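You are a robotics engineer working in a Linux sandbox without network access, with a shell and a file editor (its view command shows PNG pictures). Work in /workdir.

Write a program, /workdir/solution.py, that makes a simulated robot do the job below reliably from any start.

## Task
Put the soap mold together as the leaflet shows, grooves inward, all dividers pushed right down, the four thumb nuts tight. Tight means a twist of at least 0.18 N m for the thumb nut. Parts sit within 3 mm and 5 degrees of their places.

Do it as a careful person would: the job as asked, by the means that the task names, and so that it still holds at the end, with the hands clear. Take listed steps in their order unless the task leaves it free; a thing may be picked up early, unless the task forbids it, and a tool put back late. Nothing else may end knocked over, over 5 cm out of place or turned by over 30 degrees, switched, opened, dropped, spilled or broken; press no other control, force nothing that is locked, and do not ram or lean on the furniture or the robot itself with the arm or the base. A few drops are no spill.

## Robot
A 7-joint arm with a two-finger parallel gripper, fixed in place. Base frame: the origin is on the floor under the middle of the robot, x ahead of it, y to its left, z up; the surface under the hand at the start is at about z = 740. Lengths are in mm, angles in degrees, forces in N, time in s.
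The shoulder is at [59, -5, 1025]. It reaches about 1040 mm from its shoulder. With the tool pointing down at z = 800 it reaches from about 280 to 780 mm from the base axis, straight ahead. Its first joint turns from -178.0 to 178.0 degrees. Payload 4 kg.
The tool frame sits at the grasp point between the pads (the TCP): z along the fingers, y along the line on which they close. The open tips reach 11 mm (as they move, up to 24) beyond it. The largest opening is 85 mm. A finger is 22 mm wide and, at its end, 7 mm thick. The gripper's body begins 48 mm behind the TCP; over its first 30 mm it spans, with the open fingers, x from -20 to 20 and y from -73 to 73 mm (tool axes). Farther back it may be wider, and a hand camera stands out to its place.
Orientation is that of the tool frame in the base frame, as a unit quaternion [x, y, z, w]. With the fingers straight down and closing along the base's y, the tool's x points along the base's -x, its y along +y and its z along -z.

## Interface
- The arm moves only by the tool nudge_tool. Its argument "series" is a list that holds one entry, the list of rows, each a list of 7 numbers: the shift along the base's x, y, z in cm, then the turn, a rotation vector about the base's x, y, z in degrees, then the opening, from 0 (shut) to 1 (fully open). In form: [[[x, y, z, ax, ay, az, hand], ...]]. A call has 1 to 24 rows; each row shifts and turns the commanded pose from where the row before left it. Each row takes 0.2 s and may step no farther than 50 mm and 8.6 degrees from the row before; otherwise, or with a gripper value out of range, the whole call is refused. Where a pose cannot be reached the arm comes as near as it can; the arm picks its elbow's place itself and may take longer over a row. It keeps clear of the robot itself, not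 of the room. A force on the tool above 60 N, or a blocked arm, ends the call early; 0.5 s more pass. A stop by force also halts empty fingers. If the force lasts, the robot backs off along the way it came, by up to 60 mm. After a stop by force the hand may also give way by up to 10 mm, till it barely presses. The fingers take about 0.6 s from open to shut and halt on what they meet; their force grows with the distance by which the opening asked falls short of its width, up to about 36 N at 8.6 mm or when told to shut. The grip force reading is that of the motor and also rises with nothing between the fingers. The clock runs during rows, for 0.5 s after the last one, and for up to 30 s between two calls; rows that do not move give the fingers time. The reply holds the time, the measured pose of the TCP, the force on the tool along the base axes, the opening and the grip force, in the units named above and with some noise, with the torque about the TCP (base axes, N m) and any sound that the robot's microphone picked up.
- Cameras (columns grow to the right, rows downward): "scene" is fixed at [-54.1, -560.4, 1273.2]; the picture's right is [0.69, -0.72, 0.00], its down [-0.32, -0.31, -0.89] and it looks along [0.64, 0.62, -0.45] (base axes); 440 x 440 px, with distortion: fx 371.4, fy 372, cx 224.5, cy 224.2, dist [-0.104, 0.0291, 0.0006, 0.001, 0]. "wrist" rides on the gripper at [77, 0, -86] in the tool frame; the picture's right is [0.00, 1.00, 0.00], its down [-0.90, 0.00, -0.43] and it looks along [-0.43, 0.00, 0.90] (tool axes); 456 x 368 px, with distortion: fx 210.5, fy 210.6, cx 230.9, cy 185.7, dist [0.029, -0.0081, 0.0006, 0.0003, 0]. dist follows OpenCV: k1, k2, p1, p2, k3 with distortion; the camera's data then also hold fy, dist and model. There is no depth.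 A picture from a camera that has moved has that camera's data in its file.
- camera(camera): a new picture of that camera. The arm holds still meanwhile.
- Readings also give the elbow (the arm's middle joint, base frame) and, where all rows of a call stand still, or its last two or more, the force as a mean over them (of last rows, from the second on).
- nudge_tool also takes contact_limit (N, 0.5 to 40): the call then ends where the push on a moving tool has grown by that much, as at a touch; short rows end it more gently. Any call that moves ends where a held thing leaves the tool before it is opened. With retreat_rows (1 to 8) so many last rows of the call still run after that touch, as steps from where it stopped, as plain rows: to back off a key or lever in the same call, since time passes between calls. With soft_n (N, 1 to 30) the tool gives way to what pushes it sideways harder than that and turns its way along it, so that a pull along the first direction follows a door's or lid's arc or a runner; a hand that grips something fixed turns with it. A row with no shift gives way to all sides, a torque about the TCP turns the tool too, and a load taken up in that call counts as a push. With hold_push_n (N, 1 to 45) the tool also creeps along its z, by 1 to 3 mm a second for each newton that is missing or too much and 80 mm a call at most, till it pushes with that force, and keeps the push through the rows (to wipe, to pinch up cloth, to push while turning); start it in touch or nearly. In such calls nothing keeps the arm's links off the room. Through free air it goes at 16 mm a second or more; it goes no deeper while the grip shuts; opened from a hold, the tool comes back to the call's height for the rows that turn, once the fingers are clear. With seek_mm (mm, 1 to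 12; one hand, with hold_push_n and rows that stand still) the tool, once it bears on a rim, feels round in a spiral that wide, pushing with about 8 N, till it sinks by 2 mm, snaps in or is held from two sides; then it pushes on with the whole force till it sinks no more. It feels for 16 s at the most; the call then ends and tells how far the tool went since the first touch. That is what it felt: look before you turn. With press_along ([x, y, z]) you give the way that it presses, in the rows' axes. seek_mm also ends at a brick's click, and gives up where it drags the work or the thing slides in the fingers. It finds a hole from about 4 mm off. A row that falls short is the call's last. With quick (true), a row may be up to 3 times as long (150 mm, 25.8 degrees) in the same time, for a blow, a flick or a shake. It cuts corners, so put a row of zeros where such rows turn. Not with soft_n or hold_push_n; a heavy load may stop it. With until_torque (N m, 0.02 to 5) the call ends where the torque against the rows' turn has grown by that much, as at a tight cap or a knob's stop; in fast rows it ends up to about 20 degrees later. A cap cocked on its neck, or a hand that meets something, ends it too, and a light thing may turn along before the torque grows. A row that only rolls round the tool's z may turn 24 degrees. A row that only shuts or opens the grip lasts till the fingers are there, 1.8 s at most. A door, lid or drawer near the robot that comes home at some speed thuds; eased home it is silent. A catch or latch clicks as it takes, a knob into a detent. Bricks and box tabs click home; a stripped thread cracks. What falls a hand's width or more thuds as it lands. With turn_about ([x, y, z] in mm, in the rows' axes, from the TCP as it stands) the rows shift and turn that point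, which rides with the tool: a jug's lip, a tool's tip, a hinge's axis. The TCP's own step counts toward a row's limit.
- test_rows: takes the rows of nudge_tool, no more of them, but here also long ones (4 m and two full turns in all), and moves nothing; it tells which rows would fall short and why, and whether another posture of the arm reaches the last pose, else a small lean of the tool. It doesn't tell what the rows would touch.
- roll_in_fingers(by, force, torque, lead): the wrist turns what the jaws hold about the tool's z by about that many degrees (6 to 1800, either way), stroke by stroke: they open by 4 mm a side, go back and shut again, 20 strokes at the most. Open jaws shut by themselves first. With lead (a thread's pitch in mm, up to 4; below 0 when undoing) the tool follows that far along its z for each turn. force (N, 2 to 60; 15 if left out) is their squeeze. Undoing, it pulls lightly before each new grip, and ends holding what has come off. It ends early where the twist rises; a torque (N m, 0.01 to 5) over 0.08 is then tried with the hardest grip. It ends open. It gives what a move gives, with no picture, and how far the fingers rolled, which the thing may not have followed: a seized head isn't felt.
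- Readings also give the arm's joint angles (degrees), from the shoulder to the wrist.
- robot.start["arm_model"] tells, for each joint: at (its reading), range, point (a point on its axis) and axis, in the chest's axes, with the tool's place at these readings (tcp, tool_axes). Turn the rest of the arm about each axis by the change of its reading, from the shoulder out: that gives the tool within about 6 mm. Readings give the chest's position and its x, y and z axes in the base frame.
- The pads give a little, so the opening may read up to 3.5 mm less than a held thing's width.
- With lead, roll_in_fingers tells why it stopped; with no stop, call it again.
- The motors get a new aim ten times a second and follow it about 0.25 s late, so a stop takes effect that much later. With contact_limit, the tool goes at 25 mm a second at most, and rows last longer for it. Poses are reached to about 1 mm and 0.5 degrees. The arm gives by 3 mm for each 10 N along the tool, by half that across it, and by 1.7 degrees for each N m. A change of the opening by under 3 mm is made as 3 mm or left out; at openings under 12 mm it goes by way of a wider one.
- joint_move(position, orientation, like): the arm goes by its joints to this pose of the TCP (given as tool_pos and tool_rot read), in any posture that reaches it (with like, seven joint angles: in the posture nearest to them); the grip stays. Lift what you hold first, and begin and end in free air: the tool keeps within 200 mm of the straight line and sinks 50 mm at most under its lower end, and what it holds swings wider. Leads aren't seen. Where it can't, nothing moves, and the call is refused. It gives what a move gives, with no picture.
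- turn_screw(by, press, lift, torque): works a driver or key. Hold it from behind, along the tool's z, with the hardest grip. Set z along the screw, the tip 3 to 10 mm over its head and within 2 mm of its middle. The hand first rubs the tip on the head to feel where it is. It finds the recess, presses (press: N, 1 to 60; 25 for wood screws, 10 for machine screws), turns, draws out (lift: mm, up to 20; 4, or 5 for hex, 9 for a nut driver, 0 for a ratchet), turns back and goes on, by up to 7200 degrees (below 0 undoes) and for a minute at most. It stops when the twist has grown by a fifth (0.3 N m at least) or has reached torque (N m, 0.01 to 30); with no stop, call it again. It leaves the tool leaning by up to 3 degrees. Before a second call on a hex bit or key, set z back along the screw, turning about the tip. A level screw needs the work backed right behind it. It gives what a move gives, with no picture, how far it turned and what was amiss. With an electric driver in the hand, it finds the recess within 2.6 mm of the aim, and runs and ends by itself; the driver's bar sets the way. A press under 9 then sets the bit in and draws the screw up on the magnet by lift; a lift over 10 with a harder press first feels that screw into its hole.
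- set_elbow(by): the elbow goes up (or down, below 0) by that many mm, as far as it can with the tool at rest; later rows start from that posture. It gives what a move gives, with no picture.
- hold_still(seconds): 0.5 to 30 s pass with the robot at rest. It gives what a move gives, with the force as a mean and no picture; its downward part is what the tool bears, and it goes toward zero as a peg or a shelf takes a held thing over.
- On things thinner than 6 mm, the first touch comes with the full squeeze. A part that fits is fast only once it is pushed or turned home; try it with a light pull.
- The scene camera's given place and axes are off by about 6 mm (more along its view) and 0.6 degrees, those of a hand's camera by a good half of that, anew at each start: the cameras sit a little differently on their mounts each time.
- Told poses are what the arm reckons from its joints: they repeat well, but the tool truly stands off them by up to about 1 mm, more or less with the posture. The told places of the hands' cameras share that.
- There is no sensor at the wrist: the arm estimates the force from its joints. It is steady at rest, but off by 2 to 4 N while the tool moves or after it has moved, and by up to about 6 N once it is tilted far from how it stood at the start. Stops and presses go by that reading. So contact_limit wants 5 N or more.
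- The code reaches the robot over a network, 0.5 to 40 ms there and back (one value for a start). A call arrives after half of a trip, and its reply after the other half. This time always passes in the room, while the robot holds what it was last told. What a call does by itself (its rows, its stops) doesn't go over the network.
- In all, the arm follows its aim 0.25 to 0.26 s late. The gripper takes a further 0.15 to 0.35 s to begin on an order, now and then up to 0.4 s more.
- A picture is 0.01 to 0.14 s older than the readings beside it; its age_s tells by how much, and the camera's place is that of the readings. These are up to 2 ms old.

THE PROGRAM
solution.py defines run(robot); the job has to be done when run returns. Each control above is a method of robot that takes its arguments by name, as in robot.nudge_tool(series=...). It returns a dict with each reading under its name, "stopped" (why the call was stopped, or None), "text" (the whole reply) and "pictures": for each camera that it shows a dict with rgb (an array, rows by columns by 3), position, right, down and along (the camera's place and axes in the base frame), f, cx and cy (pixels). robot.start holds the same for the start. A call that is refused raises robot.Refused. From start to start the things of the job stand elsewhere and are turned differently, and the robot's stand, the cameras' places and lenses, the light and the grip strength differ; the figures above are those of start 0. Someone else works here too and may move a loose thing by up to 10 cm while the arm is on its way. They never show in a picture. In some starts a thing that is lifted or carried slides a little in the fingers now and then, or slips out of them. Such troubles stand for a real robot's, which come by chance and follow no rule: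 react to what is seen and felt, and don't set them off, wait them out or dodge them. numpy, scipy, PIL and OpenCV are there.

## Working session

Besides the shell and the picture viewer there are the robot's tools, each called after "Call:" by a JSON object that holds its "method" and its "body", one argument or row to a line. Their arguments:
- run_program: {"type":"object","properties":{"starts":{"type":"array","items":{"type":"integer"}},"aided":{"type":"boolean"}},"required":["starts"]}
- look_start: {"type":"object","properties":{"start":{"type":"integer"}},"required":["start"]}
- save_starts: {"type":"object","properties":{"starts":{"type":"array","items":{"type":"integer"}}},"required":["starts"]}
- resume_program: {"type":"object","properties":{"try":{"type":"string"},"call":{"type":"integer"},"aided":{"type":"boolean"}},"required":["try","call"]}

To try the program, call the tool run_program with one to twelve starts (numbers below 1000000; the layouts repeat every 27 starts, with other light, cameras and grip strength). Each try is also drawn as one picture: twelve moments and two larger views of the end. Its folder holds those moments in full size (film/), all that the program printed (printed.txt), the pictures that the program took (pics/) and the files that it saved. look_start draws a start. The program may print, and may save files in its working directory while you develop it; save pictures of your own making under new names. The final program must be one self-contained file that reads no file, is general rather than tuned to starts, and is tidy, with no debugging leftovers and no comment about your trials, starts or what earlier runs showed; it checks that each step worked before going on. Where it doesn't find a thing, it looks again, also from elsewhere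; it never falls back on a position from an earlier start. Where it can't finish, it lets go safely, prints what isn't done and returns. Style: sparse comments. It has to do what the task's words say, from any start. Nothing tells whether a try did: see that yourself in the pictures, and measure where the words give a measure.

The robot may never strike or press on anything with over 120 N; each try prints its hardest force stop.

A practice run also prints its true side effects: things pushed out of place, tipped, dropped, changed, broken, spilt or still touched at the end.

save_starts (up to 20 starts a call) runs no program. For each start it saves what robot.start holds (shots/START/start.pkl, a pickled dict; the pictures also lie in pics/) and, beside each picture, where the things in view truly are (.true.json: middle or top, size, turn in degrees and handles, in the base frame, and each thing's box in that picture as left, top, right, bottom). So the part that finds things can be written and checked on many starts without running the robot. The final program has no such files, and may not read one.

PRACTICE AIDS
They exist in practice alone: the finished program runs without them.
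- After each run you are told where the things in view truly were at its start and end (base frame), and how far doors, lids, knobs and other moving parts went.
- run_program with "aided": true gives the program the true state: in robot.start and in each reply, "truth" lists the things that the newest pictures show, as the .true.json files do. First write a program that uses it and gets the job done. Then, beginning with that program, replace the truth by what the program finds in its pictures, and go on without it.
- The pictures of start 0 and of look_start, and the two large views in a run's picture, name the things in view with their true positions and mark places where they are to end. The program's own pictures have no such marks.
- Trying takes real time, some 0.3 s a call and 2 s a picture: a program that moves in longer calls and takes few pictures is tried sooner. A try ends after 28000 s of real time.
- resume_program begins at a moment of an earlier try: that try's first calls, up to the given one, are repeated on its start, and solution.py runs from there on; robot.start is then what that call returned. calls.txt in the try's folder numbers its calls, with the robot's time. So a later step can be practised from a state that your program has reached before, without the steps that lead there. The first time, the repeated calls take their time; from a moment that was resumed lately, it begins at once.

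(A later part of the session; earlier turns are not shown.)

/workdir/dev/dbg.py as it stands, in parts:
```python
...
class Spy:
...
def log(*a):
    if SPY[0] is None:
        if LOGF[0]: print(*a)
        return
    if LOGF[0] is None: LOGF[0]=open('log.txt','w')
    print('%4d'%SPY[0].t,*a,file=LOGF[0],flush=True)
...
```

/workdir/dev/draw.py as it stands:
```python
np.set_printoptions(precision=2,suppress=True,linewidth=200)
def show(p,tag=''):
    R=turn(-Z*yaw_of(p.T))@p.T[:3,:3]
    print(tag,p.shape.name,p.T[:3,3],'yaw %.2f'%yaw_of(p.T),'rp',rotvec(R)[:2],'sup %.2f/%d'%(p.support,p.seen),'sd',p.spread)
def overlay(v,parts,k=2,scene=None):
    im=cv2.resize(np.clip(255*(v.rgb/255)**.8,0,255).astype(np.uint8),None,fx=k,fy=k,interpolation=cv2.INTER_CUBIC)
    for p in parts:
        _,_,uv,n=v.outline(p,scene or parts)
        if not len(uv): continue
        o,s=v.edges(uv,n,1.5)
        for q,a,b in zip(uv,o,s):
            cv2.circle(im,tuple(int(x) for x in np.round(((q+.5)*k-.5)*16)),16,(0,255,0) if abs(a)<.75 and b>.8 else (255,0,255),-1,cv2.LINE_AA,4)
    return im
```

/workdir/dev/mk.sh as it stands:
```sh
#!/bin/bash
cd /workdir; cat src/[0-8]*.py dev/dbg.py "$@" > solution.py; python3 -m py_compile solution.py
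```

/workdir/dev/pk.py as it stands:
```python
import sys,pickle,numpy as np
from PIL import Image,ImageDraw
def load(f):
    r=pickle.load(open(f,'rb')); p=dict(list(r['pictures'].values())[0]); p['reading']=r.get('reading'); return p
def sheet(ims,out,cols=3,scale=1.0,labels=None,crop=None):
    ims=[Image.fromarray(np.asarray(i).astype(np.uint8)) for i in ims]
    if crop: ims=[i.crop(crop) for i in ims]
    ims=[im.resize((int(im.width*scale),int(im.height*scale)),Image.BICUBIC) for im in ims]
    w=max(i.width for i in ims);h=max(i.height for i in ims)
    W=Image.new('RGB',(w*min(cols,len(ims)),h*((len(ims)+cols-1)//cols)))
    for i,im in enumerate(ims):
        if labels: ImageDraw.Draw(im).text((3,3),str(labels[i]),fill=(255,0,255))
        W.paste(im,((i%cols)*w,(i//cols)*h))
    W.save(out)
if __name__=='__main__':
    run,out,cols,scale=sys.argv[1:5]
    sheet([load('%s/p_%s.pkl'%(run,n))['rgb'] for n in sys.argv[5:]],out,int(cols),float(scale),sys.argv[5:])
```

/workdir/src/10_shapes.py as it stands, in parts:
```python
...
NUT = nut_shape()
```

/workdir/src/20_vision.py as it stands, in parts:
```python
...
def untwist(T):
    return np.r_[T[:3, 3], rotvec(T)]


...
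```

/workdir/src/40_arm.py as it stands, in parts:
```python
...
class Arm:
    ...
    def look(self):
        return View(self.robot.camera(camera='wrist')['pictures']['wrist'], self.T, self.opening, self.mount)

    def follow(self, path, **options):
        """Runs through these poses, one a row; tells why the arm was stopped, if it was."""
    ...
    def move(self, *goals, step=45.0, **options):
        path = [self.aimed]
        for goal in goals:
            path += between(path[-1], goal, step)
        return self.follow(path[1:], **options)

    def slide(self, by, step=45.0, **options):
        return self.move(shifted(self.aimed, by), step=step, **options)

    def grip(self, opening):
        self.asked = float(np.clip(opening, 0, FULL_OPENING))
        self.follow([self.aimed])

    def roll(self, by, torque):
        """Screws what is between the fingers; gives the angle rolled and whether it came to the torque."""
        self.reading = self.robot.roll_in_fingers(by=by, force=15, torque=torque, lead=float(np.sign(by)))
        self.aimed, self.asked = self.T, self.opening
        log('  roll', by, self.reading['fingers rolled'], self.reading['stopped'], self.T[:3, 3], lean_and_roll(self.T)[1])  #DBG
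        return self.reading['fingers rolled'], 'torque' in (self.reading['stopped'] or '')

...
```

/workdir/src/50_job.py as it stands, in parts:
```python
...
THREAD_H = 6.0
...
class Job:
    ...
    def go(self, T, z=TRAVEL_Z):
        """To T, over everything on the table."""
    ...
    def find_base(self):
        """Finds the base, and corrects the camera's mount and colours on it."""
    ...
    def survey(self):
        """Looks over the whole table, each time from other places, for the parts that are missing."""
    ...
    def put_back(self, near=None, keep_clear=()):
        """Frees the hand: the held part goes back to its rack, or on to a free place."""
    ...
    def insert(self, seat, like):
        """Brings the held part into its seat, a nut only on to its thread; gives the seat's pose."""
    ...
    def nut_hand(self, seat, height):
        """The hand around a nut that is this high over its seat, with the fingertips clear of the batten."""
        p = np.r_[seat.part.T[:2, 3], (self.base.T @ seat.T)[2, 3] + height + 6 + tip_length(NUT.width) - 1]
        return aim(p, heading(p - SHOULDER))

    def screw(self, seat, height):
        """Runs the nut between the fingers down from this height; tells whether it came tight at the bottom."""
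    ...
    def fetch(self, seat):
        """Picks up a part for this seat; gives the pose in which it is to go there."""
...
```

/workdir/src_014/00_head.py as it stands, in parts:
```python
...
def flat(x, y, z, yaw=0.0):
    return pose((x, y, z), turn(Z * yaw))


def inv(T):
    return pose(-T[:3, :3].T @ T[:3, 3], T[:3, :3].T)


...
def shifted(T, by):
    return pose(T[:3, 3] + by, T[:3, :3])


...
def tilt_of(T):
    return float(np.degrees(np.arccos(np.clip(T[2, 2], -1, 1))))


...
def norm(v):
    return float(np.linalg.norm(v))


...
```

```bash
cd /workdir && grep -l "roll_in_fingers" dev/*.py; cat dev/env.py; cat dev/sub.py; grep -hE "roll " runs/01[34]*/log.txt | head -20
```

```text
import glob,sys,os,json
os.chdir('/workdir');sys.path.insert(0,'dev')
for f in sorted(glob.glob('src/[0-8]*.py'))+['dev/dbg.py','dev/draw.py']: exec(compile(open(f).read(),f,'exec'))
from pk import sheet
from PIL import Image
BYNAME={s.name:s for s in (BASE,SIDE,END,LONG,CROSS,BATTEN,NUT)}
def loadv(run,n,mount=None):
    d=pickle.load(open('%s/v%03d.pkl'%(run,n),'rb'))
    v=View(dict(rgb=cv2.imdecode(d['jpg'],1),f=d['focal'][0],fy=d['focal'][1],cx=d['centre'][0],cy=d['centre'][1],dist=d['dist']),d['hand'],85,d['mount'] if mount is None else mount)
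    v.gripper.boxes=d['gripper'];v.carried=[Part(BYNAME[k],T) for k,T in d['carried']];v.soft*=d.get('white',1);v.truth=d['truth'];return v
def sub(a,b,f='50_job'):
    f='/workdir/src/%s.py'%f
    s=open(f).read(); assert s.count(a)==1,(f,s.count(a),a); open(f,'w').write(s.replace(a,b,1))
def between(a,b,new,f='50_job'):
    f='/workdir/src/%s.py'%f
    s=open(f).read(); i=s.index(a); j=s.index(b,i) if b else len(s); open(f,'w').write(s[:i]+new+s[j:])
 129   roll ['time_s: 129.6', 'tool_pos: [457.5, 224.4, 852.1]', 'tool_rot: [-0.226, 0.974, 0.006, 0.0]', 'contact_force: [2.5, 0.5, 1.0]', 'mean force: [2.46, 0.42, 1.03]', 'ft_torque: [-0.13, 0.26, -0.02]', 'grip_width: 41.3', 'gripper_force: 0.1', 'fingers rolled: 720.0', 'strokes: 5']
 189   roll ['time_s: 189.0', 'tool_pos: [457.6, 224.0, 851.1]', 'tool_rot: [-0.223, 0.975, 0.004, 0.005]', 'contact_force: [0.0, 1.0, -1.5]', 'mean force: [0.04, 0.93, -1.51]', 'ft_torque: [-0.21, -0.06, -0.07]', 'grip_width: 41.3', 'gripper_force: 0.0', 'fingers rolled: 720.0', 'strokes: 5']
 257   roll ['time_s: 257.9', 'tool_pos: [457.0, 224.1, 850.4]', 'tool_rot: [-0.685, 0.729, -0.001, 0.007]', 'contact_force: [1.1, 2.0, 0.9]', 'mean force: [1.34, 1.77, 0.68]', 'ft_torque: [-0.29, 0.03, -0.08]', 'grip_width: 38.7', 'gripper_force: 0.2', 'fingers rolled: 692.0', 'strokes: 6', 'stopped: the twist at the wrist rose to the torque asked for']
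 739   roll ['time_s: 739.6', 'tool_pos: [540.5, 228.8, 861.2]', 'tool_rot: [0.994, 0.113, -0.003, 0.001]', 'contact_force: [-0.4, -1.3, 0.4]', 'mean force: [-0.4, -1.22, 0.48]', 'ft_torque: [0.23, -0.14, -0.05]', 'grip_width: 0.0', 'gripper_force: 23.3', 'fingers rolled: 190.0', 'strokes: 2', 'stopped: the grip shut on nothing']
 132   roll ['time_s: 132.0', 'tool_pos: [457.7, 225.6, 846.8]', 'tool_rot: [-0.225, 0.974, 0.0, 0.0]', 'contact_force: [-0.6, -0.1, 0.2]', 'mean force: [-0.7, -0.14, 0.16]', 'ft_torque: [0.04, -0.1, -0.12]', 'grip_width: 38.7', 'gripper_force: 0.1', 'fingers rolled: 720.0', 'strokes: 5']
 191   roll ['time_s: 191.5', 'tool_pos: [457.8, 226.5, 845.4]', 'tool_rot: [-0.223, 0.975, -0.003, 0.004]', 'contact_force: [-1.3, 2.0, -2.8]', 'mean force: [-1.31, 1.87, -2.62]', 'ft_torque: [-0.39, -0.26, -0.07]', 'grip_width: 38.7', 'gripper_force: 0.0', 'fingers rolled: 720.0', 'strokes: 5']
 259   roll ['time_s: 259.3', 'tool_pos: [457.5, 226.2, 843.7]', 'tool_rot: [-0.588, 0.809, -0.008, -0.004]', 'contact_force: [-0.8, -1.2, -1.8]', 'mean force: [-1.26, -1.33, -1.74]', 'ft_torque: [0.02, -0.12, -0.01]', 'grip_width: 38.7', 'gripper_force: 0.1', 'fingers rolled: 695.0', 'strokes: 6', 'stopped: the twist at the wrist rose to the torque asked for']
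1161   roll 288 288.0 None [537.8 240.6 851.9] -108.41270790204352
1222   roll 1728 810.0 None [537.8 241.1 854.4] 161.49894044696123
1278   roll 576 576.0 None [538.2 241.1 853.2] -54.5745437508005
1174   roll 288 288.0 None [507.9 224.9 849.6] -108.35341400855066
1246   roll 1728 810.0 None [508.3 224.  858.1] 161.90798218795317
1295   roll 576 370.0 the grip shut on nothing [509.3 224.  860.6] -27.24191528837784
1234   roll 288 288.0 None [493.1 328.7 853.4] -107.92002494822805
1295   roll 1728 810.0 None [493.3 328.5 853.3] 161.62380627574902
1352   roll 576 576.0 None [492.5 328.3 851.6] -55.09629726958005
```

```bash
cd /workdir && cat > dev/e7.py <<'EOF'

def probe(job, seat, sign, n, step=0.6):
    arm=job.arm
    arm.asked = NUT.width + 14
    T = job.nut_hand(seat, 0)
    job.go(shifted(T, Z * 25), 890); arm.move(T, step=8, contact_limit=10); arm.grip(0)
    arm.follow([arm.aimed]*3)
    T0=arm.T; t0=np.array(arm.reading['ft_torque']); A0=arm.aimed
    for k in range(n):
        A=arm.aimed@flat(0,0,0,sign*step)
        arm.follow([A,A,A])
        log('   probe', 'cmd %.2f'%untwist(inv(A0)@arm.aimed)[5], 'act %.2f'%untwist(inv(T0)@arm.T)[5], np.array(arm.reading['ft_torque'])-t0, arm.opening, arm.reading['gripper_force'])
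    arm.grip(NUT.width+14); arm.slide(Z*40)

def run(robot):
    robot=Spy(robot); job=Job(robot)
    job.find_base(); job.survey()
    arm=job.arm
    seats=sorted([s for s in job.seats if s.shape is NUT], key=lambda s: norm((job.base.T@s.T)[:2,3]))
    # worst lying nuts first
    for k,seat in enumerate(seats[:2]):
        seat.rest=(0,seat.rest[1],-55)
        nuts=sorted([p for p in job.loose if p.shape is NUT], key=lambda p:-tilt_of(p.T))
        job.next_loose=lambda s,n=nuts[0]: n
        try:
            log('=== nut',k)
            goal=job.insert(seat, job.fetch(seat))
            seat.part, job.held = job.held, None
            seat.part.T=goal
            ok=job.screw(seat, THREAD_H)
            log('ok',ok)
            job.look()
            if k==0:
                probe(job,seat,1,16)
                for tq in (0.45,0.6,0.9,1.3):
                    T = job.nut_hand(seat, 0)
                    job.go(shifted(T, Z * 25), 890); arm.move(T, step=8, contact_limit=10)
                    arm.roll(90,tq); log(arm.reading['text'])
                    arm.slide(Z*40)
            else:
                probe(job,seat,-1,16)
        except Trouble as e:
            log('TROUBLE',e)
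            if job.held: job.put_back()
    print('end')
EOF
dev/mk.sh dev/e7.py
```

```text
(no output)
```

Call:
{"method": "run_program", "body": {
  "starts": [10,14,22,1],
  "aided": true
}}

```text
start 10: the program ran to its end; ended at 284 s after 152 calls; force stops 0; side effects: none; picture: runs/015_start10/film.png
truly, at the start (base frame, mm): mold base middle [704.0, 110.0, 793.0], turned -92.0 degrees; grooved side middle [675.0, 311.0, 771.0], turned 178.0 degrees; mold end middle [679.0, 421.0, 771.0], turned 178.0 degrees; long divider middle [663.0, -89.0, 771.0], turned -2.0 degrees; clamp batten middle [677.0, 572.0, 752.0], turned -51.0 degrees; grooved side middle [677.0, 366.0, 771.0], turned -2.0 degrees; mold end middle [680.0, 466.0, 771.0], turned -2.0 degrees; long divider middle [662.0, -127.0, 771.0], turned -2.0 degrees; clamp batten middle [666.0, -379.0, 751.0], turned -135.0 degrees; cross divider middle [661.0, -165.0, 771.0], turned -2.0 degrees; cross divider middle [660.0, -203.0, 771.0], turned -2.0 degrees; cross divider middle [659.0, -241.0, 771.0], turned -2.0 degrees; thumb nut middle [487.0, 224.0, 753.0], turned 92.0 degrees; thumb nut middle [530.0, 136.0, 756.0], turned -54.0 degrees; thumb nut middle [518.0, 61.0, 756.0], turned -98.0 degrees; thumb nut middle [541.0, 10.0, 756.0], turned -92.0 degrees
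truly, at the end (base frame, mm): mold base middle [704.0, 110.0, 793.0], turned -92.0 degrees; grooved side middle [676.0, 311.0, 771.0], turned 178.0 degrees; mold end middle [679.0, 421.0, 771.0], turned 178.0 degrees; long divider middle [663.0, -89.0, 771.0], turned -2.0 degrees; clamp batten middle [677.0, 572.0, 752.0], turned -51.0 degrees; grooved side middle [677.0, 366.0, 771.0], turned -2.0 degrees; mold end middle [680.0, 466.0, 771.0], turned -2.0 degrees; long divider middle [662.0, -127.0, 771.0], turned -2.0 degrees; clamp batten middle [666.0, -379.0, 751.0], turned -135.0 degrees; cross divider middle [661.0, -165.0, 771.0], turned -2.0 degrees; cross divider middle [660.0, -203.0, 771.0], turned -2.0 degrees; cross divider middle [659.0, -241.0, 771.0], turned -2.0 degrees; thumb nut middle [566.0, 224.0, 756.0], turned 21.0 degrees; thumb nut middle [530.0, 136.0, 756.0], turned -54.0 degrees; thumb nut middle [518.0, 61.0, 756.0], turned -98.0 degrees; thumb nut middle [541.0, 10.0, 756.0], turned -92.0 degrees
end

start 14: the program ran to its end; ended at 249 s after 137 calls; force stops 0; side effects: none; picture: runs/015_start14/film.png
truly, at the start (base frame, mm): mold base middle [600.0, 46.0, 793.0], turned -90.0 degrees; grooved side middle [537.0, 512.0, 762.0], turned 3.0 degrees; mold end middle [565.0, 356.0, 771.0], turned 180.0 degrees; long divider middle [565.0, -154.0, 771.0], turned 0.0 degrees; clamp batten middle [565.0, 458.0, 754.0], turned -90.0 degrees; grooved side middle [565.0, 301.0, 771.0], turned 0.0 degrees; mold end middle [565.0, 401.0, 771.0], turned 0.0 degrees; long divider middle [565.0, -192.0, 771.0], turned 0.0 degrees; clamp batten middle [628.0, -446.0, 745.0], turned -101.0 degrees;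 cross divider middle [565.0, -230.0, 771.0], turned 0.0 degrees; cross divider middle [565.0, -268.0, 771.0], turned 0.0 degrees; cross divider middle [565.0, -306.0, 771.0], turned 0.0 degrees; thumb nut middle [462.0, 248.0, 756.0], turned -157.0 degrees; thumb nut middle [380.0, 116.0, 753.0], turned -80.0 degrees; thumb nut middle [412.0, 35.0, 756.0], turned -82.0 degrees; thumb nut middle [421.0, -49.0, 756.0], turned -160.0 degrees
truly, at the end (base frame, mm): mold base middle [600.0, 46.0, 793.0], turned -90.0 degrees; grooved side middle [537.0, 512.0, 762.0], turned 3.0 degrees; mold end middle [565.0, 356.0, 771.0], turned 180.0 degrees; long divider middle [565.0, -154.0, 771.0], turned 0.0 degrees; clamp batten middle [565.0, 458.0, 754.0], turned -90.0 degrees; grooved side middle [565.0, 301.0, 771.0], turned 0.0 degrees; mold end middle [565.0, 401.0, 771.0], turned 0.0 degrees; long divider middle [565.0, -192.0, 771.0], turned 0.0 degrees; clamp batten middle [628.0, -446.0, 745.0], turned -101.0 degrees; cross divider middle [565.0, -230.0, 771.0], turned 0.0 degrees; cross divider middle [565.0, -268.0, 771.0], turned 0.0 degrees; cross divider middle [565.0, -306.0, 771.0], turned 0.0 degrees; thumb nut middle [462.0, 248.0, 756.0], turned -157.0 degrees; thumb nut middle [444.0, 97.0, 756.0], turned -63.0 degrees; thumb nut middle [412.0, 35.0, 756.0], turned -82.0 degrees; thumb nut middle [421.0, -49.0, 756.0], turned -160.0 degrees
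end

start 22: the program ran to its end; ended at 296 s after 152 calls; force stops 0; side effects: none; picture: runs/015_start22/film.png
truly, at the start (base frame, mm): mold base middle [600.0, 96.0, 793.0], turned -90.0 degrees; grooved side middle [565.0, 296.0, 771.0], turned 180.0 degrees; mold end middle [565.0, 406.0, 771.0], turned 180.0 degrees; long divider middle [565.0, -104.0, 771.0], turned 0.0 degrees; clamp batten middle [624.0, 573.0, 750.0], turned 73.0 degrees; grooved side middle [565.0, 351.0, 771.0], turned 0.0 degrees; mold end middle [565.0, 451.0, 771.0], turned 0.0 degrees; long divider middle [565.0, -142.0, 771.0], turned 0.0 degrees; clamp batten middle [543.0, -402.0, 745.0], turned 102.0 degrees; cross divider middle [565.0, -180.0, 771.0], turned 0.0 degrees; cross divider middle [565.0, -218.0, 771.0], turned 0.0 degrees; cross divider middle [565.0, -256.0, 771.0], turned 0.0 degrees; thumb nut middle [379.0, 213.0, 753.0], turned -88.0 degrees; thumb nut middle [405.0, 107.0, 756.0], turned -30.0 degrees; thumb nut middle [462.0, 70.0, 756.0], turned 93.0 degrees; thumb nut middle [440.0, 12.0, 756.0], turned -89.0 degrees
truly, at the end (base frame, mm): mold base middle [600.0, 96.0, 793.0], turned -90.0 degrees; grooved side middle [567.0, 297.0, 771.0], turned 180.0 degrees; mold end middle [565.0, 406.0, 771.0], turned 180.0 degrees; long divider middle [565.0, -104.0, 771.0], turned 0.0 degrees; clamp batten middle [624.0, 573.0, 750.0], turned 73.0 degrees; grooved side middle [565.0, 351.0, 771.0], turned 0.0 degrees; mold end middle [565.0, 451.0, 771.0], turned 0.0 degrees; long divider middle [565.0, -142.0, 771.0], turned 0.0 degrees; clamp batten middle [543.0, -402.0, 745.0], turned 102.0 degrees; cross divider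 middle [565.0, -180.0, 771.0], turned 0.0 degrees; cross divider middle [565.0, -218.0, 771.0], turned 0.0 degrees; cross divider middle [565.0, -256.0, 771.0], turned 0.0 degrees; thumb nut middle [454.0, 147.0, 756.0], turned -97.0 degrees; thumb nut middle [405.0, 107.0, 756.0], turned -30.0 degrees; thumb nut middle [462.0, 70.0, 756.0], turned 93.0 degrees; thumb nut middle [440.0, 12.0, 756.0], turned -89.0 degrees
end

start 1: the program ran to its end; ended at 97 s after 56 calls; force stops 0; side effects: none; picture: runs/015_start1/film.png
truly, at the start (base frame, mm): mold base middle [550.0, 96.0, 793.0], turned -90.0 degrees; grooved side middle [515.0, 296.0, 771.0], turned -180.0 degrees; mold end middle [515.0, 406.0, 771.0], turned -180.0 degrees; long divider middle [515.0, -104.0, 771.0], turned 0.0 degrees; clamp batten middle [570.0, 547.0, 753.0], turned -64.0 degrees; grooved side middle [635.0, 338.0, 771.0], turned 3.0 degrees; mold end middle [515.0, 451.0, 771.0], turned 0.0 degrees; long divider middle [515.0, -142.0, 771.0], turned 0.0 degrees; clamp batten middle [462.0, -298.0, 754.0], turned -88.0 degrees; cross divider middle [515.0, -180.0, 771.0], turned 0.0 degrees; cross divider middle [515.0, -218.0, 771.0], turned 0.0 degrees; cross divider middle [515.0, -256.0, 771.0], turned 0.0 degrees; thumb nut middle [395.0, 173.0, 756.0], turned 84.0 degrees; thumb nut middle [328.0, 154.0, 747.0], turned 157.0 degrees; thumb nut middle [336.0, 88.0, 751.0], turned 168.0 degrees; thumb nut middle [368.0, 39.0, 756.0], turned -115.0 degrees
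truly, at the end (base frame, mm): mold base middle [550.0, 96.0, 793.0], turned -90.0 degrees; grooved side middle [515.0, 296.0, 771.0], turned 180.0 degrees; mold end middle [515.0, 406.0, 771.0], turned 180.0 degrees; long divider middle [515.0, -104.0, 771.0], turned 0.0 degrees; grooved side middle [635.0, 338.0, 771.0], turned 3.0 degrees; mold end middle [515.0, 451.0, 771.0], turned 0.0 degrees; long divider middle [515.0, -142.0, 771.0], turned 0.0 degrees; clamp batten middle [462.0, -298.0, 754.0], turned -88.0 degrees; cross divider middle [515.0, -180.0, 771.0], turned 0.0 degrees; cross divider middle [515.0, -218.0, 771.0], turned 0.0 degrees; cross divider middle [515.0, -256.0, 771.0], turned 0.0 degrees; thumb nut middle [395.0, 173.0, 756.0], turned 83.0 degrees; thumb nut middle [375.0, 236.0, 756.0], turned -163.0 degrees; thumb nut middle [336.0, 88.0, 751.0], turned 168.0 degrees; thumb nut middle [374.0, 36.0, 756.0], turned -114.0 degrees; mold board middle [515.0, 96.0, 751.0], turned -90.0 degrees
end
```

```bash
cd /workdir; for s in 10 14 22 1; do echo "--- $s"; grep -vE "cand|view " runs/015_start$s/log.txt | cut -c1-200 | tail -32; done
```

```text
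--- 10
 163   laid down [540.9 225.9 774.6] err [ 0.12  0.34 -0.34] [-0.18  0.08  0.13] F [-0.7, 0.0, 1.2] [0.11, 0.02, -0.07] w 25.9 22.3 stopped in row 8: the force on the tool changed by as much as was as
 166 TROUBLE the nut cannot be reached
 166 === nut 1
 172   near nut [548.6 230.5 762.4] yaw -42.11 rp [-1.9 89.8] sup 0.33/135 | true d [-11.6   1.8   6.4] yaw 20 tilt 180
 172   level nut [566.8 225.  763.9] yaw -180.00 rp [179.9  -0. ] sup 0.90/140 | true d [0.7 1.  0.4] yaw 20 tilt 180 0.2
 178   above nut [566.6 224.6 764.1] yaw 0.01 rp [-179.9    0. ] sup 0.85/75 | true d [0.6 0.6 0.6] yaw 20 tilt 180
 178   found nut [566.7 224.6 764.3] yaw 0.00 rp [-179.4    0. ] sup 0.89/213 | true d [0.7 0.7 0.8] yaw 20 tilt 180
 183   gripped [567.5 223.2 773.7] err [ 0.73 -1.35  1.58] [-0.11 -0.18 -0.34] F [-0.8, -1.7, 5.5] [-0.04, -0.04, 0.03] w 25.9 21.9 
 184   lay nut 125.23693144970623 125.00000000000001
 192   laid down [540.9 225.2 774.2] err [ 0.27 -0.36 -0.62] [ 0.08 -0.18 -0.12] F [-1.2, -0.8, 1.2] [0.09, -0.05, 0.0] w 25.9 23.1 stopped in row 8: the force on the tool changed by as much as was as
 201   near nut [548.7 231.2 762.4] yaw -43.99 rp [-1.2 90. ] sup 0.34/117 | true d [-11.8   2.1   6.4] yaw 21 tilt 180
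 201   level nut [567.1 224.7 764. ] yaw -180.00 rp [179.9  -0. ] sup 0.91/139 | true d [1.1 0.7 0.5] yaw 21 tilt 180 0.2
 206   above nut [567.1 224.3 764. ] yaw -0.03 rp [-179.9    0. ] sup 0.88/77 | true d [1.1 0.3 0.5] yaw 21 tilt 180
 206   found nut [567.2 224.2 764. ] yaw 0.00 rp [-179.4    0. ] sup 0.89/214 | true d [1.1 0.3 0.5] yaw 21 tilt 180
 211   gripped [567.6 222.9 773.7] err [ 0.4 -1.3  1.9] [ 0.02  0.02 -0.34] F [0.5, -2.3, 5.1] [-0.11, 0.16, -0.03] w 25.9 22.8 
 213   lay nut 125.03891371006758 125.00000000000001
 220   laid down [540.3 225.6 774.5] err [ 0.16  0.02 -0.19] [ 0.18 -0.18  0.19] F [-1.4, 0.4, 1.0] [0.05, -0.04, -0.02] w 25.9 22.8 stopped in row 8: the force on the tool changed by as much as was a
 230   near nut [555.8 217.4 762.4] yaw -87.17 rp [126.1   2.8] sup 0.41/91 | true d [-9.9  0.9  6.4] yaw 21 tilt 180
 230   level nut [566.4 224.8 764. ] yaw -180.00 rp [179.9  -0. ] sup 0.88/139 | true d [1.4 0.8 0.5] yaw 21 tilt 180 0.2
 236   above nut [566.5 224.9 764. ] yaw -0.02 rp [-179.9    0. ] sup 0.88/77 | true d [1.5 0.9 0.5] yaw 21 tilt 180
 236   found nut [566.4 224.9 763.8] yaw 0.00 rp [-179.4    0. ] sup 0.87/213 | true d [1.4 0.9 0.3] yaw 21 tilt 180
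 241   gripped [567.6 225.1 773.6] err [1.13 0.31 1.96] [-0.28  0.08  0.34] F [-0.5, 0.7, 8.1] [-0.18, -0.04, -0.05] w 25.9 22.7 
 242   lay nut 124.93544955982026 125.00000000000001
 250   laid down [540.5 225.9 775.5] err [-0.01  0.34  0.21] [-0.17  0.33 -0.13] F [-0.5, -0.1, 2.9] [0.04, 0.37, -0.02] w 25.9 22.4 stopped in row 8: the force on the tool changed by as much as was a
 259   near nut [557.3 228.1 744.8] yaw -90.35 rp [ 8.6 20.7] sup 0.49/101 | true d [-7.9  1.5 -4.3] yaw 20 tilt 180
 259   level nut [565.5 225.3 763.8] yaw -180.00 rp [179.9  -0. ] sup 0.89/140 | true d [1.5 1.3 0.3] yaw 20 tilt 180 0.2
 265   above nut [564.6 224.6 763.9] yaw -0.04 rp [-179.9    0. ] sup 0.88/77 | true d [0.6 0.6 0.4] yaw 20 tilt 180
 265   found nut [565.  224.6 764.7] yaw 0.00 rp [-179.5    0. ] sup 0.88/212 | true d [1.  0.7 1.2] yaw 20 tilt 180
 270   gripped [565.5 223.6 773.6] err [ 0.46 -0.99  1.12] [-0.29 -0.13  0.23] F [0.9, -0.9, 3.7] [-0.15, 0.04, -0.01] w 25.9 22.5 
 272   lay nut 125.16161222716615 125.00000000000001
 280   laid down [540.7 225.6 774.2] err [-0.15  0.04 -0.11] [-0.08 -0.18  0.18] F [-1.4, 0.6, 2.2] [0.0, 0.1, -0.11] w 25.9 22.8 stopped in row 8: the force on the tool changed by as much as was aske
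 283 TROUBLE the nut cannot be reached
--- 14
 133   laid down [425.7 114.3 774. ] err [ 0.33 -0.37  0.32] [-0.35 -0.13 -0.03] F [-3.5, -1.6, -1.0] [-0.1, -0.06, 0.44] w 26.0 27.6 stopped in row 8: the force on the tool changed by as much as was 
 142   near nut [431.1 110.9 762.4] yaw -43.16 rp [-1.1 89.8] sup 0.35/80 | true d [-7.3  6.9  6.4] yaw 73 tilt 180
 142   level nut [444.9  98.8 764.2] yaw -180.00 rp [180.  -0.] sup 0.92/126 | true d [ 0.9 -0.2  0.7] yaw 73 tilt 180 0.2
 147   above nut [445.2  98.5 764.5] yaw 0.01 rp [-180.    0.] sup 0.90/77 | true d [ 1.2 -0.4  1. ] yaw 73 tilt 180
 147   found nut [445.3  98.6 764.5] yaw 0.00 rp [-179.7    0. ] sup 0.90/203 | true d [ 1.2 -0.4  1. ] yaw 73 tilt 180
 152   gripped [445.4  98.4 773.1] err [ 0.09 -0.12  0.75] [ 0.17  0.17 -0.23] F [-0.4, 0.3, -1.8] [-0.02, -0.04, 0.13] w 26.5 28.1 
 154   lay nut 124.88748262713916 125.00000000000001
 161   laid down [435.2 104.5 773.8] err [ 0.05 -0.38  0.07] [ 0.26  0.03 -0.04] F [-1.1, -1.0, 1.8] [0.01, 0.46, 0.26] w 26.0 28.0 stopped in row 8: the force on the tool changed by as much as was as
 164 TROUBLE the nut cannot be reached
 164 === nut 1
 171   near nut [445.5  96.1 764. ] yaw 180.00 rp [180.   0.] sup 0.40/126 | true d [-8.5  6.1  0.5] yaw 29 tilt 180
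 171   level nut [454.4  90.6 764.2] yaw -180.00 rp [-180.    0.] sup 0.92/126 | true d [0.4 0.6 0.7] yaw 29 tilt 180 0.2
 176   above nut [454.   90.4 764.4] yaw 0.02 rp [180.  -0.] sup 0.82/77 | true d [0.1 0.4 0.9] yaw 29 tilt 180
 176   found nut [454.3  90.4 764.8] yaw 0.00 rp [-179.8    0. ] sup 0.88/203 | true d [0.2 0.4 1.3] yaw 29 tilt 180
 181   gripped [454.7  90.7 772.9] err [0.34 0.34 0.27] [ 0.13 -0.09 -0.12] F [-1.1, -0.6, -1.9] [0.06, -0.19, 0.04] w 26.8 27.8 
 182   lay nut 125.03107115087948 125.00000000000001
 191   laid down [436.1 104.8 773.1] err [ 0.51  0.3  -0.62] [-0.11 -0.22 -0.02] F [-1.7, -1.6, 0.1] [-0.11, 0.1, 0.3] w 26.0 27.8 stopped in row 8: the force on the tool changed by as much as was ask
 200   near nut [446.2  96.5 749. ] yaw -0.00 rp [-0.  0.] sup 0.40/78 | true d [-7.8  7.5  0.5] yaw -16 tilt 180
 200   level nut [454.8  89.5 766.4] yaw -0.23 rp [-178.9    0. ] sup 0.90/127 | true d [0.6 0.6 2.9] yaw -16 tilt 180 6
 206   above nut [456.1  88.9 766.1] yaw 0.02 rp [-178.9    0. ] sup 0.90/74 | true d [1.9 0.  2.6] yaw -16 tilt 180
 206   found nut [455.4  88.9 764.9] yaw -0.01 rp [-179.5    0. ] sup 0.91/200 | true d [ 1.3 -0.   1.4] yaw -16 tilt 180
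 211   gripped [454.5  89.3 772.8] err [-0.59  0.11  1.53] [0.55 0.24 0.34] F [-1.4, 0.1, 1.1] [0.02, -0.23, -0.12] w 26.5 27.4 
 212   lay nut 126.28969842755427 125.00000000000001
 220   laid down [435.1 104.7 772.8] err [-0.19 -0.07  0.12] [-0.08  0.15 -0.09] F [0.1, -2.4, -2.2] [-0.2, 0.13, 0.29] w 26.0 28.1 stopped in row 8: the force on the tool changed by as much as was as
 229   near nut [445.6  94.6 764. ] yaw -180.00 rp [-180.    0.] sup 0.42/126 | true d [-8.4  5.6  0.5] yaw -61 tilt 180
 229   level nut [454.9  89.5 748.9] yaw -0.00 rp [-0. -0.] sup 0.77/86 | true d [0.9 0.5 0.4] yaw -61 tilt 180 0.3
 235   above nut [456.3  88.6 748.5] yaw -179.99 rp [-0.  0.] sup 0.84/61 | true d [ 2.3 -0.4  0. ] yaw -61 tilt 180
 235   found nut [455.7  88.7 748.4] yaw -180.00 rp [0. 0.] sup 0.73/147 | true d [ 1.7 -0.3 -0.1] yaw -61 tilt 180
 240   gripped [455.3  89.8 773.9] err [-0.37  1.14 -0.06] [0.24 0.13 0.34] F [-2.5, 1.0, 1.5] [-0.13, -0.36, 0.12] w 26.8 28.9 
 241 TROUBLE the mold has been moved out of reach
 241   lay nut 0.129203535878269 180.0
 245   laid down [443.8  97.1 773.8] err [-1.04  0.67 -0.68] [0.23 0.23 0.16] F [-0.7, -0.8, -0.1] [0.07, -0.06, 0.05] w 26.8 27.8 stopped in row 8: the force on the tool changed by as much as was ask
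--- 22
 171   laid down [432.5 195.4 773.3] err [-1.21  0.88  0.53] [-0.09 -0.17  0.18] F [-1.1, -1.0, 1.7] [0.28, -0.01, 0.29] w 27.6 43.6 stopped in row 8: the force on the tool changed by as much as was a
 174 TROUBLE the nut cannot be reached
 174 === nut 1
 181   near nut [445.1 184.8 749. ] yaw -0.00 rp [-0.  0.] sup 0.38/80 | true d [-7.9  6.8  0.5] yaw 83 tilt 180
 181   level nut [453.7 178.1 764.1] yaw -180.00 rp [-179.9    0. ] sup 0.86/125 | true d [0.7 0.1 0.6] yaw 83 tilt 180 0.2
 187   above nut [453.7 177.4 764. ] yaw 0.00 rp [179.9   0. ] sup 0.84/80 | true d [ 0.7 -0.6  0.5] yaw 83 tilt 180
 187   found nut [453.7 177.4 763.9] yaw -0.00 rp [179.8   0. ] sup 0.85/204 | true d [ 0.6 -0.6  0.4] yaw 83 tilt 180
 192   gripped [454.3 177.6 772.8] err [0.55 0.17 1.04] [-0.    0.18 -0.11] F [0.5, 0.3, 2.3] [0.14, 0.13, 0.05] w 27.6 43.7 
 194   lay nut 124.79714998009385 125.00000000000001
 202   laid down [434.3 183.7 774.5] err [ 0.09 -0.43  0.22] [ 0.05  0.21 -0.38] F [-0.5, -0.3, 0.3] [0.11, -0.06, 0.18] w 27.6 44.1 stopped in row 8: the force on the tool changed by as much as was a
 211   near nut [436.3 174.5 762.4] yaw 0.11 rp [-0.1 89.8] sup 0.27/76 | true d [-10.2   8.5   6.4] yaw 37 tilt 180
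 211   level nut [454.6 166.4 764.1] yaw 180.00 rp [-179.9   -0. ] sup 0.88/122 | true d [0.6 0.3 0.6] yaw 37 tilt 180 0.2
 218   above nut [454.5 166.1 764. ] yaw -0.00 rp [179.9   0. ] sup 0.87/82 | true d [0.5 0.1 0.5] yaw 37 tilt 180
 218   found nut [454.6 166.1 764. ] yaw -0.00 rp [179.9   0. ] sup 0.89/205 | true d [0.5 0.1 0.5] yaw 37 tilt 180
 223   gripped [454.8 166.2 772.8] err [0.16 0.1  0.94] [0.22 0.01 0.11] F [2.5, -2.8, 1.9] [0.02, 0.16, -0.06] w 27.6 43.9 
 224   lay nut 125.01540099915603 125.00000000000001
 232   laid down [434.3 174.2 774.7] err [0.15 0.   0.77] [ 0.17 -0.05  0.  ] F [-0.9, -0.5, 2.0] [0.4, 0.1, 0.27] w 27.6 44.2 stopped in row 8: the force on the tool changed by as much as was asked; 
 242   near nut [445.1 163.9 749. ] yaw -0.00 rp [-0.  0.] sup 0.33/82 | true d [-8.9  6.9  0.5] yaw -9 tilt 180
 242   level nut [454.6 157.1 764.1] yaw -180.00 rp [-180.    0.] sup 0.86/123 | true d [0.6 0.1 0.6] yaw -9 tilt 180 0.2
 248   above nut [454.4 156.8 764. ] yaw -0.01 rp [180.  -0.] sup 0.87/78 | true d [ 0.4 -0.2  0.5] yaw -9 tilt 180
 248   found nut [454.5 156.8 764.1] yaw -0.00 rp [179.9   0. ] sup 0.88/203 | true d [ 0.4 -0.2  0.6] yaw -9 tilt 180
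 254   gripped [454.2 158.  772.9] err [-0.36  1.16  1.01] [ 0.08 -0.12  0.34] F [0.7, 0.5, 2.6] [0.25, -0.15, 0.04] w 27.6 43.5 
 255   lay nut 125.09845104098919 125.00000000000001
 263   laid down [434.3 165.1 773.8] err [0.37 0.69 0.22] [0.12 0.14 0.21] F [-1.3, -0.5, 2.6] [0.41, 0.05, 0.25] w 27.6 43.8 stopped in row 8: the force on the tool changed by as much as was asked; t
 272   near nut [445.6 155.3 749. ] yaw -0.00 rp [-0.  0.] sup 0.32/81 | true d [-8.4  7.3  0.5] yaw -52 tilt 180
 272   level nut [454.7 148.9 764.2] yaw 180.00 rp [-179.9   -0. ] sup 0.88/122 | true d [0.7 0.9 0.7] yaw -52 tilt 180 0.2
 278   above nut [454.7 148.1 764. ] yaw -0.00 rp [179.9   0. ] sup 0.86/78 | true d [0.7 0.1 0.5] yaw -52 tilt 180
 278   found nut [454.8 148.2 763.8] yaw -0.00 rp [179.8   0. ] sup 0.88/199 | true d [0.6 0.1 0.3] yaw -52 tilt 180
 283   gripped [454.8 148.2 772.8] err [-0.07  0.03  1.14] [-0.21 -0.14  0.35] F [1.0, -0.5, 1.6] [0.14, 0.14, 0.1] w 27.6 43.8 
 285   lay nut 125.1547303180123 125.00000000000001
 293   laid down [433.5 164.2 773.6] err [-0.47 -0.18 -0.28] [ 0.02 -0.16 -0.07] F [-0.2, -0.7, 2.9] [0.37, 0.16, 0.14] w 27.6 43.8 stopped in row 8: the force on the tool changed by as much as was as
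 295 TROUBLE the nut cannot be reached
--- 1
  37   loose end [514.5 406.6 749.3] yaw 179.96 rp [-0.2 -0.2] sup 0.79/829 | true d [-0.5  0.5  0.8] yaw -180 tilt 0
  37   loose long divider [ 514.3 -104.6  750.2] yaw -0.08 rp [-1.   0.3] sup 0.74/798 | true d [-0.6 -0.2  1.7] yaw 0 tilt 0
  37   loose long divider [ 514.3 -142.2  750.1] yaw -0.13 rp [-0.2 -0. ] sup 0.69/675 | true d [-0.8 -0.1  1.6] yaw 0 tilt 0
  37   loose cross divider [ 515.6 -180.2  750. ] yaw -0.11 rp [-0.2 -0.1] sup 0.83/401 | true d [ 0.6 -0.1  1.5] yaw 0 tilt 0
  37   loose cross divider [ 515.6 -217.7  749.8] yaw -0.16 rp [0.3 0.1] sup 0.80/410 | true d [0.7 0.2 1.3] yaw 0 tilt 0
  37   loose cross divider [ 515.2 -256.   749.8] yaw -0.12 rp [-0.1  0.3] sup 0.76/399 | true d [0.3 0.  1.2] yaw 0 tilt 0
  37   loose side [515.  296.7 749.2] yaw -179.96 rp [-0.7 -0. ] sup 0.84/1360 | true d [-0.   0.5  0.7] yaw -180 tilt 0
  37   loose side [634.8 338.3 749. ] yaw 2.66 rp [0.2 0.3] sup 0.77/1082 | true d [-0.1  0.2  0.5] yaw 3 tilt 0
  37   loose batten [ 462.  -297.8  749.6] yaw 2.05 rp [1.1 0.4] sup 0.97/341 | true d [0.  0.1 0.6] yaw -88 tilt 0
  37   loose batten [568.6 549.7 743. ] yaw 23.72 rp [-5.   0.3] sup 0.72/447 | true d [-1.5  3.1 -5. ] yaw -64 tilt 7
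  37   loose nut [394.7 173.6 749. ] yaw -0.00 rp [ 0. -0.] sup 0.82/379 | true d [-0.3  0.6  0.5] yaw 84 tilt 0
  37   loose nut [367.4  38.9 749.1] yaw -0.00 rp [ 0.1 -0.1] sup 0.84/367 | true d [-0.6 -0.1  0.6] yaw -115 tilt 0
  37   loose nut [329.1 154.9 741.3] yaw -179.69 rp [-1.6  3.5] sup 0.69/333 | true d [0.7 0.7 1.7] yaw 157 tilt 0
  37   loose nut [335.4  88.2 739.9] yaw 0.00 rp [0.1 0.1] sup 0.46/348 | true d [-0.6  0.2 -3.6] yaw 168 tilt 39
  37 === nut 0
  58   near nut [328.5 155.  740. ] yaw -0.00 rp [ 0. -0.] sup 0.89/82 | true d [0.5 1.  0.5] yaw 157 tilt 0
  58   level nut [328.4 154.6 740.1] yaw -0.00 rp [ 0. -0.] sup 0.95/82 | true d [0.4 0.6 0.6] yaw 157 tilt 0 0.3
  61   above nut [328.1 153.8 740.5] yaw -179.98 rp [-0. -0.] sup 0.93/66 | true d [ 0.1 -0.2  1. ] yaw 157 tilt 0
  61   found nut [328.2 153.9 740.5] yaw -180.00 rp [ 0. -0.] sup 0.96/149 | true d [ 0.2 -0.1  1. ] yaw 157 tilt 0
  66   gripped [327.8 154.4 766.3] err [-0.36  0.53  0.23] [ 0.01 -0.01  0.11] F [-0.3, 0.0, 0.9] [-0.04, -0.09, 0.08] w 25.9 41.4 
  67 TROUBLE the mold has been moved out of reach
  67   lay nut 0.006831089472394566 180.0
  74   laid down [374.3 236.2 774.9] err [ 0.25 -0.24  0.14] [-0.18 -0.19 -0.08] F [-0.2, -0.6, 1.1] [0.21, -0.08, 0.33] w 25.9 41.0 stopped in row 8: the force on the tool changed by as much as was a
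  77 === nut 1
  81   near nut [368.5  39.7 749.1] yaw -0.00 rp [-0.  0.] sup 0.98/90 | true d [0.5 0.7 0.6] yaw -115 tilt 0
  81   level nut [368.3  39.6 749.1] yaw -0.00 rp [-0. -0.] sup 0.99/90 | true d [0.3 0.6 0.6] yaw -115 tilt 0 0.3
  83   above nut [368.3  39.3 749.4] yaw -179.99 rp [-0.  0.] sup 0.96/66 | true d [0.3 0.3 0.9] yaw -115 tilt 0
  83   found nut [368.3  39.3 749.3] yaw 180.00 rp [ 0. -0.] sup 0.97/156 | true d [0.3 0.3 0.8] yaw -115 tilt 0
  88   gripped [368.   39.3 775.1] err [-0.28  0.02  0.23] [0.35 0.23 0.11] F [-1.5, 0.8, 1.3] [-0.2, -0.14, 0.1] w 25.9 42.3 
  90 TROUBLE the mold has been moved out of reach
  90   lay nut 0.22869100729253025 180.0
  93   laid down [373.6  36.8 774.9] err [-0.22  0.13  0.11] [ 0.23 -0.    0.16] F [0.7, -0.4, 1.0] [0.05, 0.01, -0.14] w 25.9 41.1 stopped in row 8: the force on the tool changed by as much as was as
```

```bash
cd /workdir && for s in 10 14 22; do echo "--- $s"; grep -vE "cand" runs/015_start$s/log.txt | cut -c1-170 | grep -E -A16 "loose nut" | head -24; done
```

```text
--- 10
  38   loose nut [531.2 137.1 749.2] yaw -0.00 rp [ 0.  -0.1] sup 0.76/391 | true d [1.2 1.1 0.7] yaw -54 tilt 0
  38   loose nut [518.8  62.  749.2] yaw -0.00 rp [ 0.  -0.1] sup 0.77/401 | true d [0.8 1.  0.7] yaw -98 tilt 0
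  38   loose nut [542.2  10.5 749.3] yaw -0.00 rp [ 0. -0.] sup 0.80/238 | true d [1.2 0.5 0.8] yaw -92 tilt 0
  38   loose nut [476.2 224.7 753.9] yaw 1.04 rp [-0.8 89.1] sup 0.72/295 | true d [-3.3  0.9  1. ] yaw 92 tilt 90
  38 === nut 0
  57       view 13 call 26
  59       view 14 call 28
  59   near nut [475.7 224.3 753.4] yaw 1.39 rp [-1.1 89.6] sup 0.76/80 | true d [-3.8  0.6  0.5] yaw 92 tilt 90
  59   level nut [475.7 224.4 753.4] yaw 1.41 rp [-0.7 89.6] sup 0.75/81 | true d [-3.8  0.6  0.4] yaw 92 tilt 90 4
  63       view 15 call 30
  63   above nut [475.8 224.9 752.6] yaw -179.72 rp [  1.6 -89.7] sup 0.73/72 | true d [-3.7  1.2 -0.4] yaw 92 tilt 90
  63   found nut [475.8 224.9 752.9] yaw 1.21 rp [-127.3   -1.2] sup 0.73/159 | true d [-3.7  1.2 -0.2] yaw 92 tilt 90
  68   gripped [486.1 224.9 769.3] err [ 0.48 -0.4   0.56] [ 0.12  0.08 -0.15] F [0.6, 0.2, 1.1] [-0.06, 0.15, 0.01] w 25.6 22.7 
  69   lay nut 34.57511817529958 125.00000000000001
  77   laid down [521.9 226.9 772. ] err [-0.08  0.76 -0.17] [ 0.03 -0.18 -0.02] F [-1.1, -0.7, 1.8] [0.06, 0.03, 0.01] w 25.6 23.3 stopped in row 8: the force on the too
  83       view 16 call 42
  86       view 17 call 44
  86   near nut [531.9 226.5 746.3] yaw -179.99 rp [-0.4 16.4] sup 0.64/85 | true d [ 1.7  0.4 -2.6] yaw 21 tilt 180
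  86   level nut [528.4 226.6 764.2] yaw -180.00 rp [180.  -0.] sup 0.89/123 | true d [0.4 0.6 0.7] yaw 21 tilt 180 0.2
  91       view 18 call 46
--- 14
  37   loose nut [461.8 248.3 749.3] yaw -0.00 rp [ 0.  -0.1] sup 0.81/230 | true d [-0.2  0.3  0.8] yaw -157 tilt 0
  37   loose nut [411.8  34.9 749.3] yaw -0.00 rp [ 0.  -0.1] sup 0.70/358 | true d [-0.2 -0.1  0.8] yaw -82 tilt 0
  37   loose nut [420.6 -48.9 749.5] yaw -0.00 rp [ 0.1 -0.1] sup 0.76/261 | true d [-0.4  0.1  1. ] yaw -160 tilt 0
  37   loose nut [368.2 113.9 753.8] yaw -175.75 rp [126.4   4.7] sup 0.68/268 | true d [-4.4 -1.   0.6] yaw -80 tilt 90
  37 === nut 0
  56       view 13 call 26
  57       view 14 call 28
  57   near nut [368.9 113.9 753.6] yaw 4.65 rp [-4.  89.9] sup 0.91/77 | true d [-3.7 -0.8  0.6] yaw -80 tilt 90
  57   level nut [368.9 113.9 753.6] yaw -169.92 rp [-127.4    0.4] sup 0.92/80 | true d [-3.8 -0.8  0.6] yaw -80 tilt 90 4
  60       view 15 call 30
  60   above nut [369.1 113.8 753.2] yaw 15.17 rp [124.8  -5.8] sup 0.76/67 | true d [-3.5 -0.9  0.1] yaw -80 tilt 90
  60   found nut [369.  113.7 753.1] yaw 10.10 rp [-127.8   -0.2] sup 0.85/184 | true d [-3.6 -0.9  0.1] yaw -80 tilt 90
  66   gripped [382.1 115.9 768.6] err [-0.36 -0.27  0.04] [ 0.03 -0.15  0.14] F [-2.0, 0.3, -0.3] [-0.16, -0.44, 0.22] w 26.0 27.5 
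  67   lay nut 7.388609735834918 125.00000000000001
  77   laid down [413.7 126.6 771.7] err [-0.21  0.74 -0.47] [-0.07 -0.12 -0.04] F [-2.2, 0.1, -1.8] [-0.32, -0.08, 0.14] w 26.0 27.9 stopped in row 8: the force on the t
  84       view 16 call 43
  86       view 17 call 45
  86   near nut [425.2 117.5 764.1] yaw -180.00 rp [180.  -0.] sup 0.91/130 | true d [0.2 0.5 0.6] yaw 163 tilt 180
  86   level nut [425.2 117.5 764.1] yaw 180.00 rp [179.9   0. ] sup 0.92/130 | true d [0.2 0.5 0.6] yaw 163 tilt 180 0.2
  88       view 18 call 47
--- 22
  40   loose nut [462.3  69.8 749.1] yaw -0.00 rp [ 0.1 -0.1] sup 0.73/413 | true d [ 0.3 -0.3  0.6] yaw 93 tilt 0
  40   loose nut [440.4  11.6 749.1] yaw 0.00 rp [0. 0.] sup 0.73/333 | true d [ 0.4 -0.4  0.6] yaw -89 tilt 0
  40   loose nut [405.1 106.6 749. ] yaw -0.00 rp [ 0.1 -0. ] sup 0.64/377 | true d [ 0.1 -0.5  0.5] yaw -30 tilt 0
  40   loose nut [367.7 212.2 753.3] yaw -179.22 rp [128.4   0.9] sup 0.62/288 | true d [-3.8 -0.6  0.1] yaw -88 tilt 90
  40 === nut 0
  61       view 13 call 26
  63       view 14 call 28
  63   near nut [368.3 213.1 753.5] yaw -179.29 rp [127.2   0.8] sup 0.79/72 | true d [-3.2  0.3  0.4] yaw -88 tilt 90
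  63   level nut [368.3 213.2 753.4] yaw -178.95 rp [127.6   0.4] sup 0.79/71 | true d [-3.2  0.3  0.4] yaw -88 tilt 90 4
  66       view 15 call 30
  66   above nut [368.1 213.  752.7] yaw -1.13 rp [-126.5   -2.8] sup 0.77/69 | true d [-3.4  0.2 -0.3] yaw -88 tilt 90
  66   found nut [368.1 213.  752.9] yaw 1.67 rp [128.3  -0.1] sup 0.75/144 | true d [-3.4  0.2 -0.2] yaw -88 tilt 90
  71   gripped [377.5 213.1 768.2] err [-0.35 -0.14 -0.53] [ 0.01 -0.03 -0.02] F [0.0, -0.2, -0.6] [0.13, 0.01, -0.04] w 25.6 44.3 
  73   lay nut 35.46111832890881 125.00000000000001
  81   laid down [415.9 213.1 774.7] err [0.59 0.01 2.53] [ 0.56 -0.19 -0.04] F [-0.9, -1.8, 1.6] [0.31, -0.07, 0.2] w 25.6 43.8 stopped in row 8: the force on the tool c
  89       view 16 call 42
  91       view 17 call 44
  91   near nut [424.5 205.1 749. ] yaw 0.00 rp [-0. -0.] sup 0.39/82 | true d [ 4.5 -3.9  0.5] yaw -146 tilt 180
  91   level nut [420.2 209.2 764. ] yaw -180.00 rp [-179.9    0. ] sup 0.88/126 | true d [0.2 0.2 0.5] yaw -146 tilt 180 0.2
  97       view 18 call 46
```

```bash
cd /workdir && cat dev/crop.py; python3 dev/crop.py 22 9 015_start10:13,14,15:487,224,753 015_start14:13,14,15:380,116,753 015_start22:13,14,15:379,213,753
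```

```text
# crop.py run:n,n x,y,z half zoom : crops around a world point
exec(open('/workdir/dev/env.py').read())
ims=[];lab=[]
half,zoom=int(sys.argv[1]),float(sys.argv[2])
for a in sys.argv[3:]:
    r,ns,p=a.split(':');r=glob.glob('runs/*'+r)[0];p=np.array(p.split(','),float)
    for n in ns.split(','):
        v=loadv(r,int(n));uv=v.project(p[None])[0][0].astype(int)
        im=cv2.copyMakeBorder(v.rgb,200,200,200,200,cv2.BORDER_CONSTANT)[uv[1]+200-half:uv[1]+200+half,uv[0]+200-half:uv[0]+200+half]
        im=(255*(im/255)**0.6).astype(np.uint8)
        ims.append(cv2.resize(im,None,fx=zoom,fy=zoom,interpolation=cv2.INTER_CUBIC));lab.append(r[-7:]+' '+n)
sheet(ims,'v/a.png',min(len(ims),4),1,lab)
```

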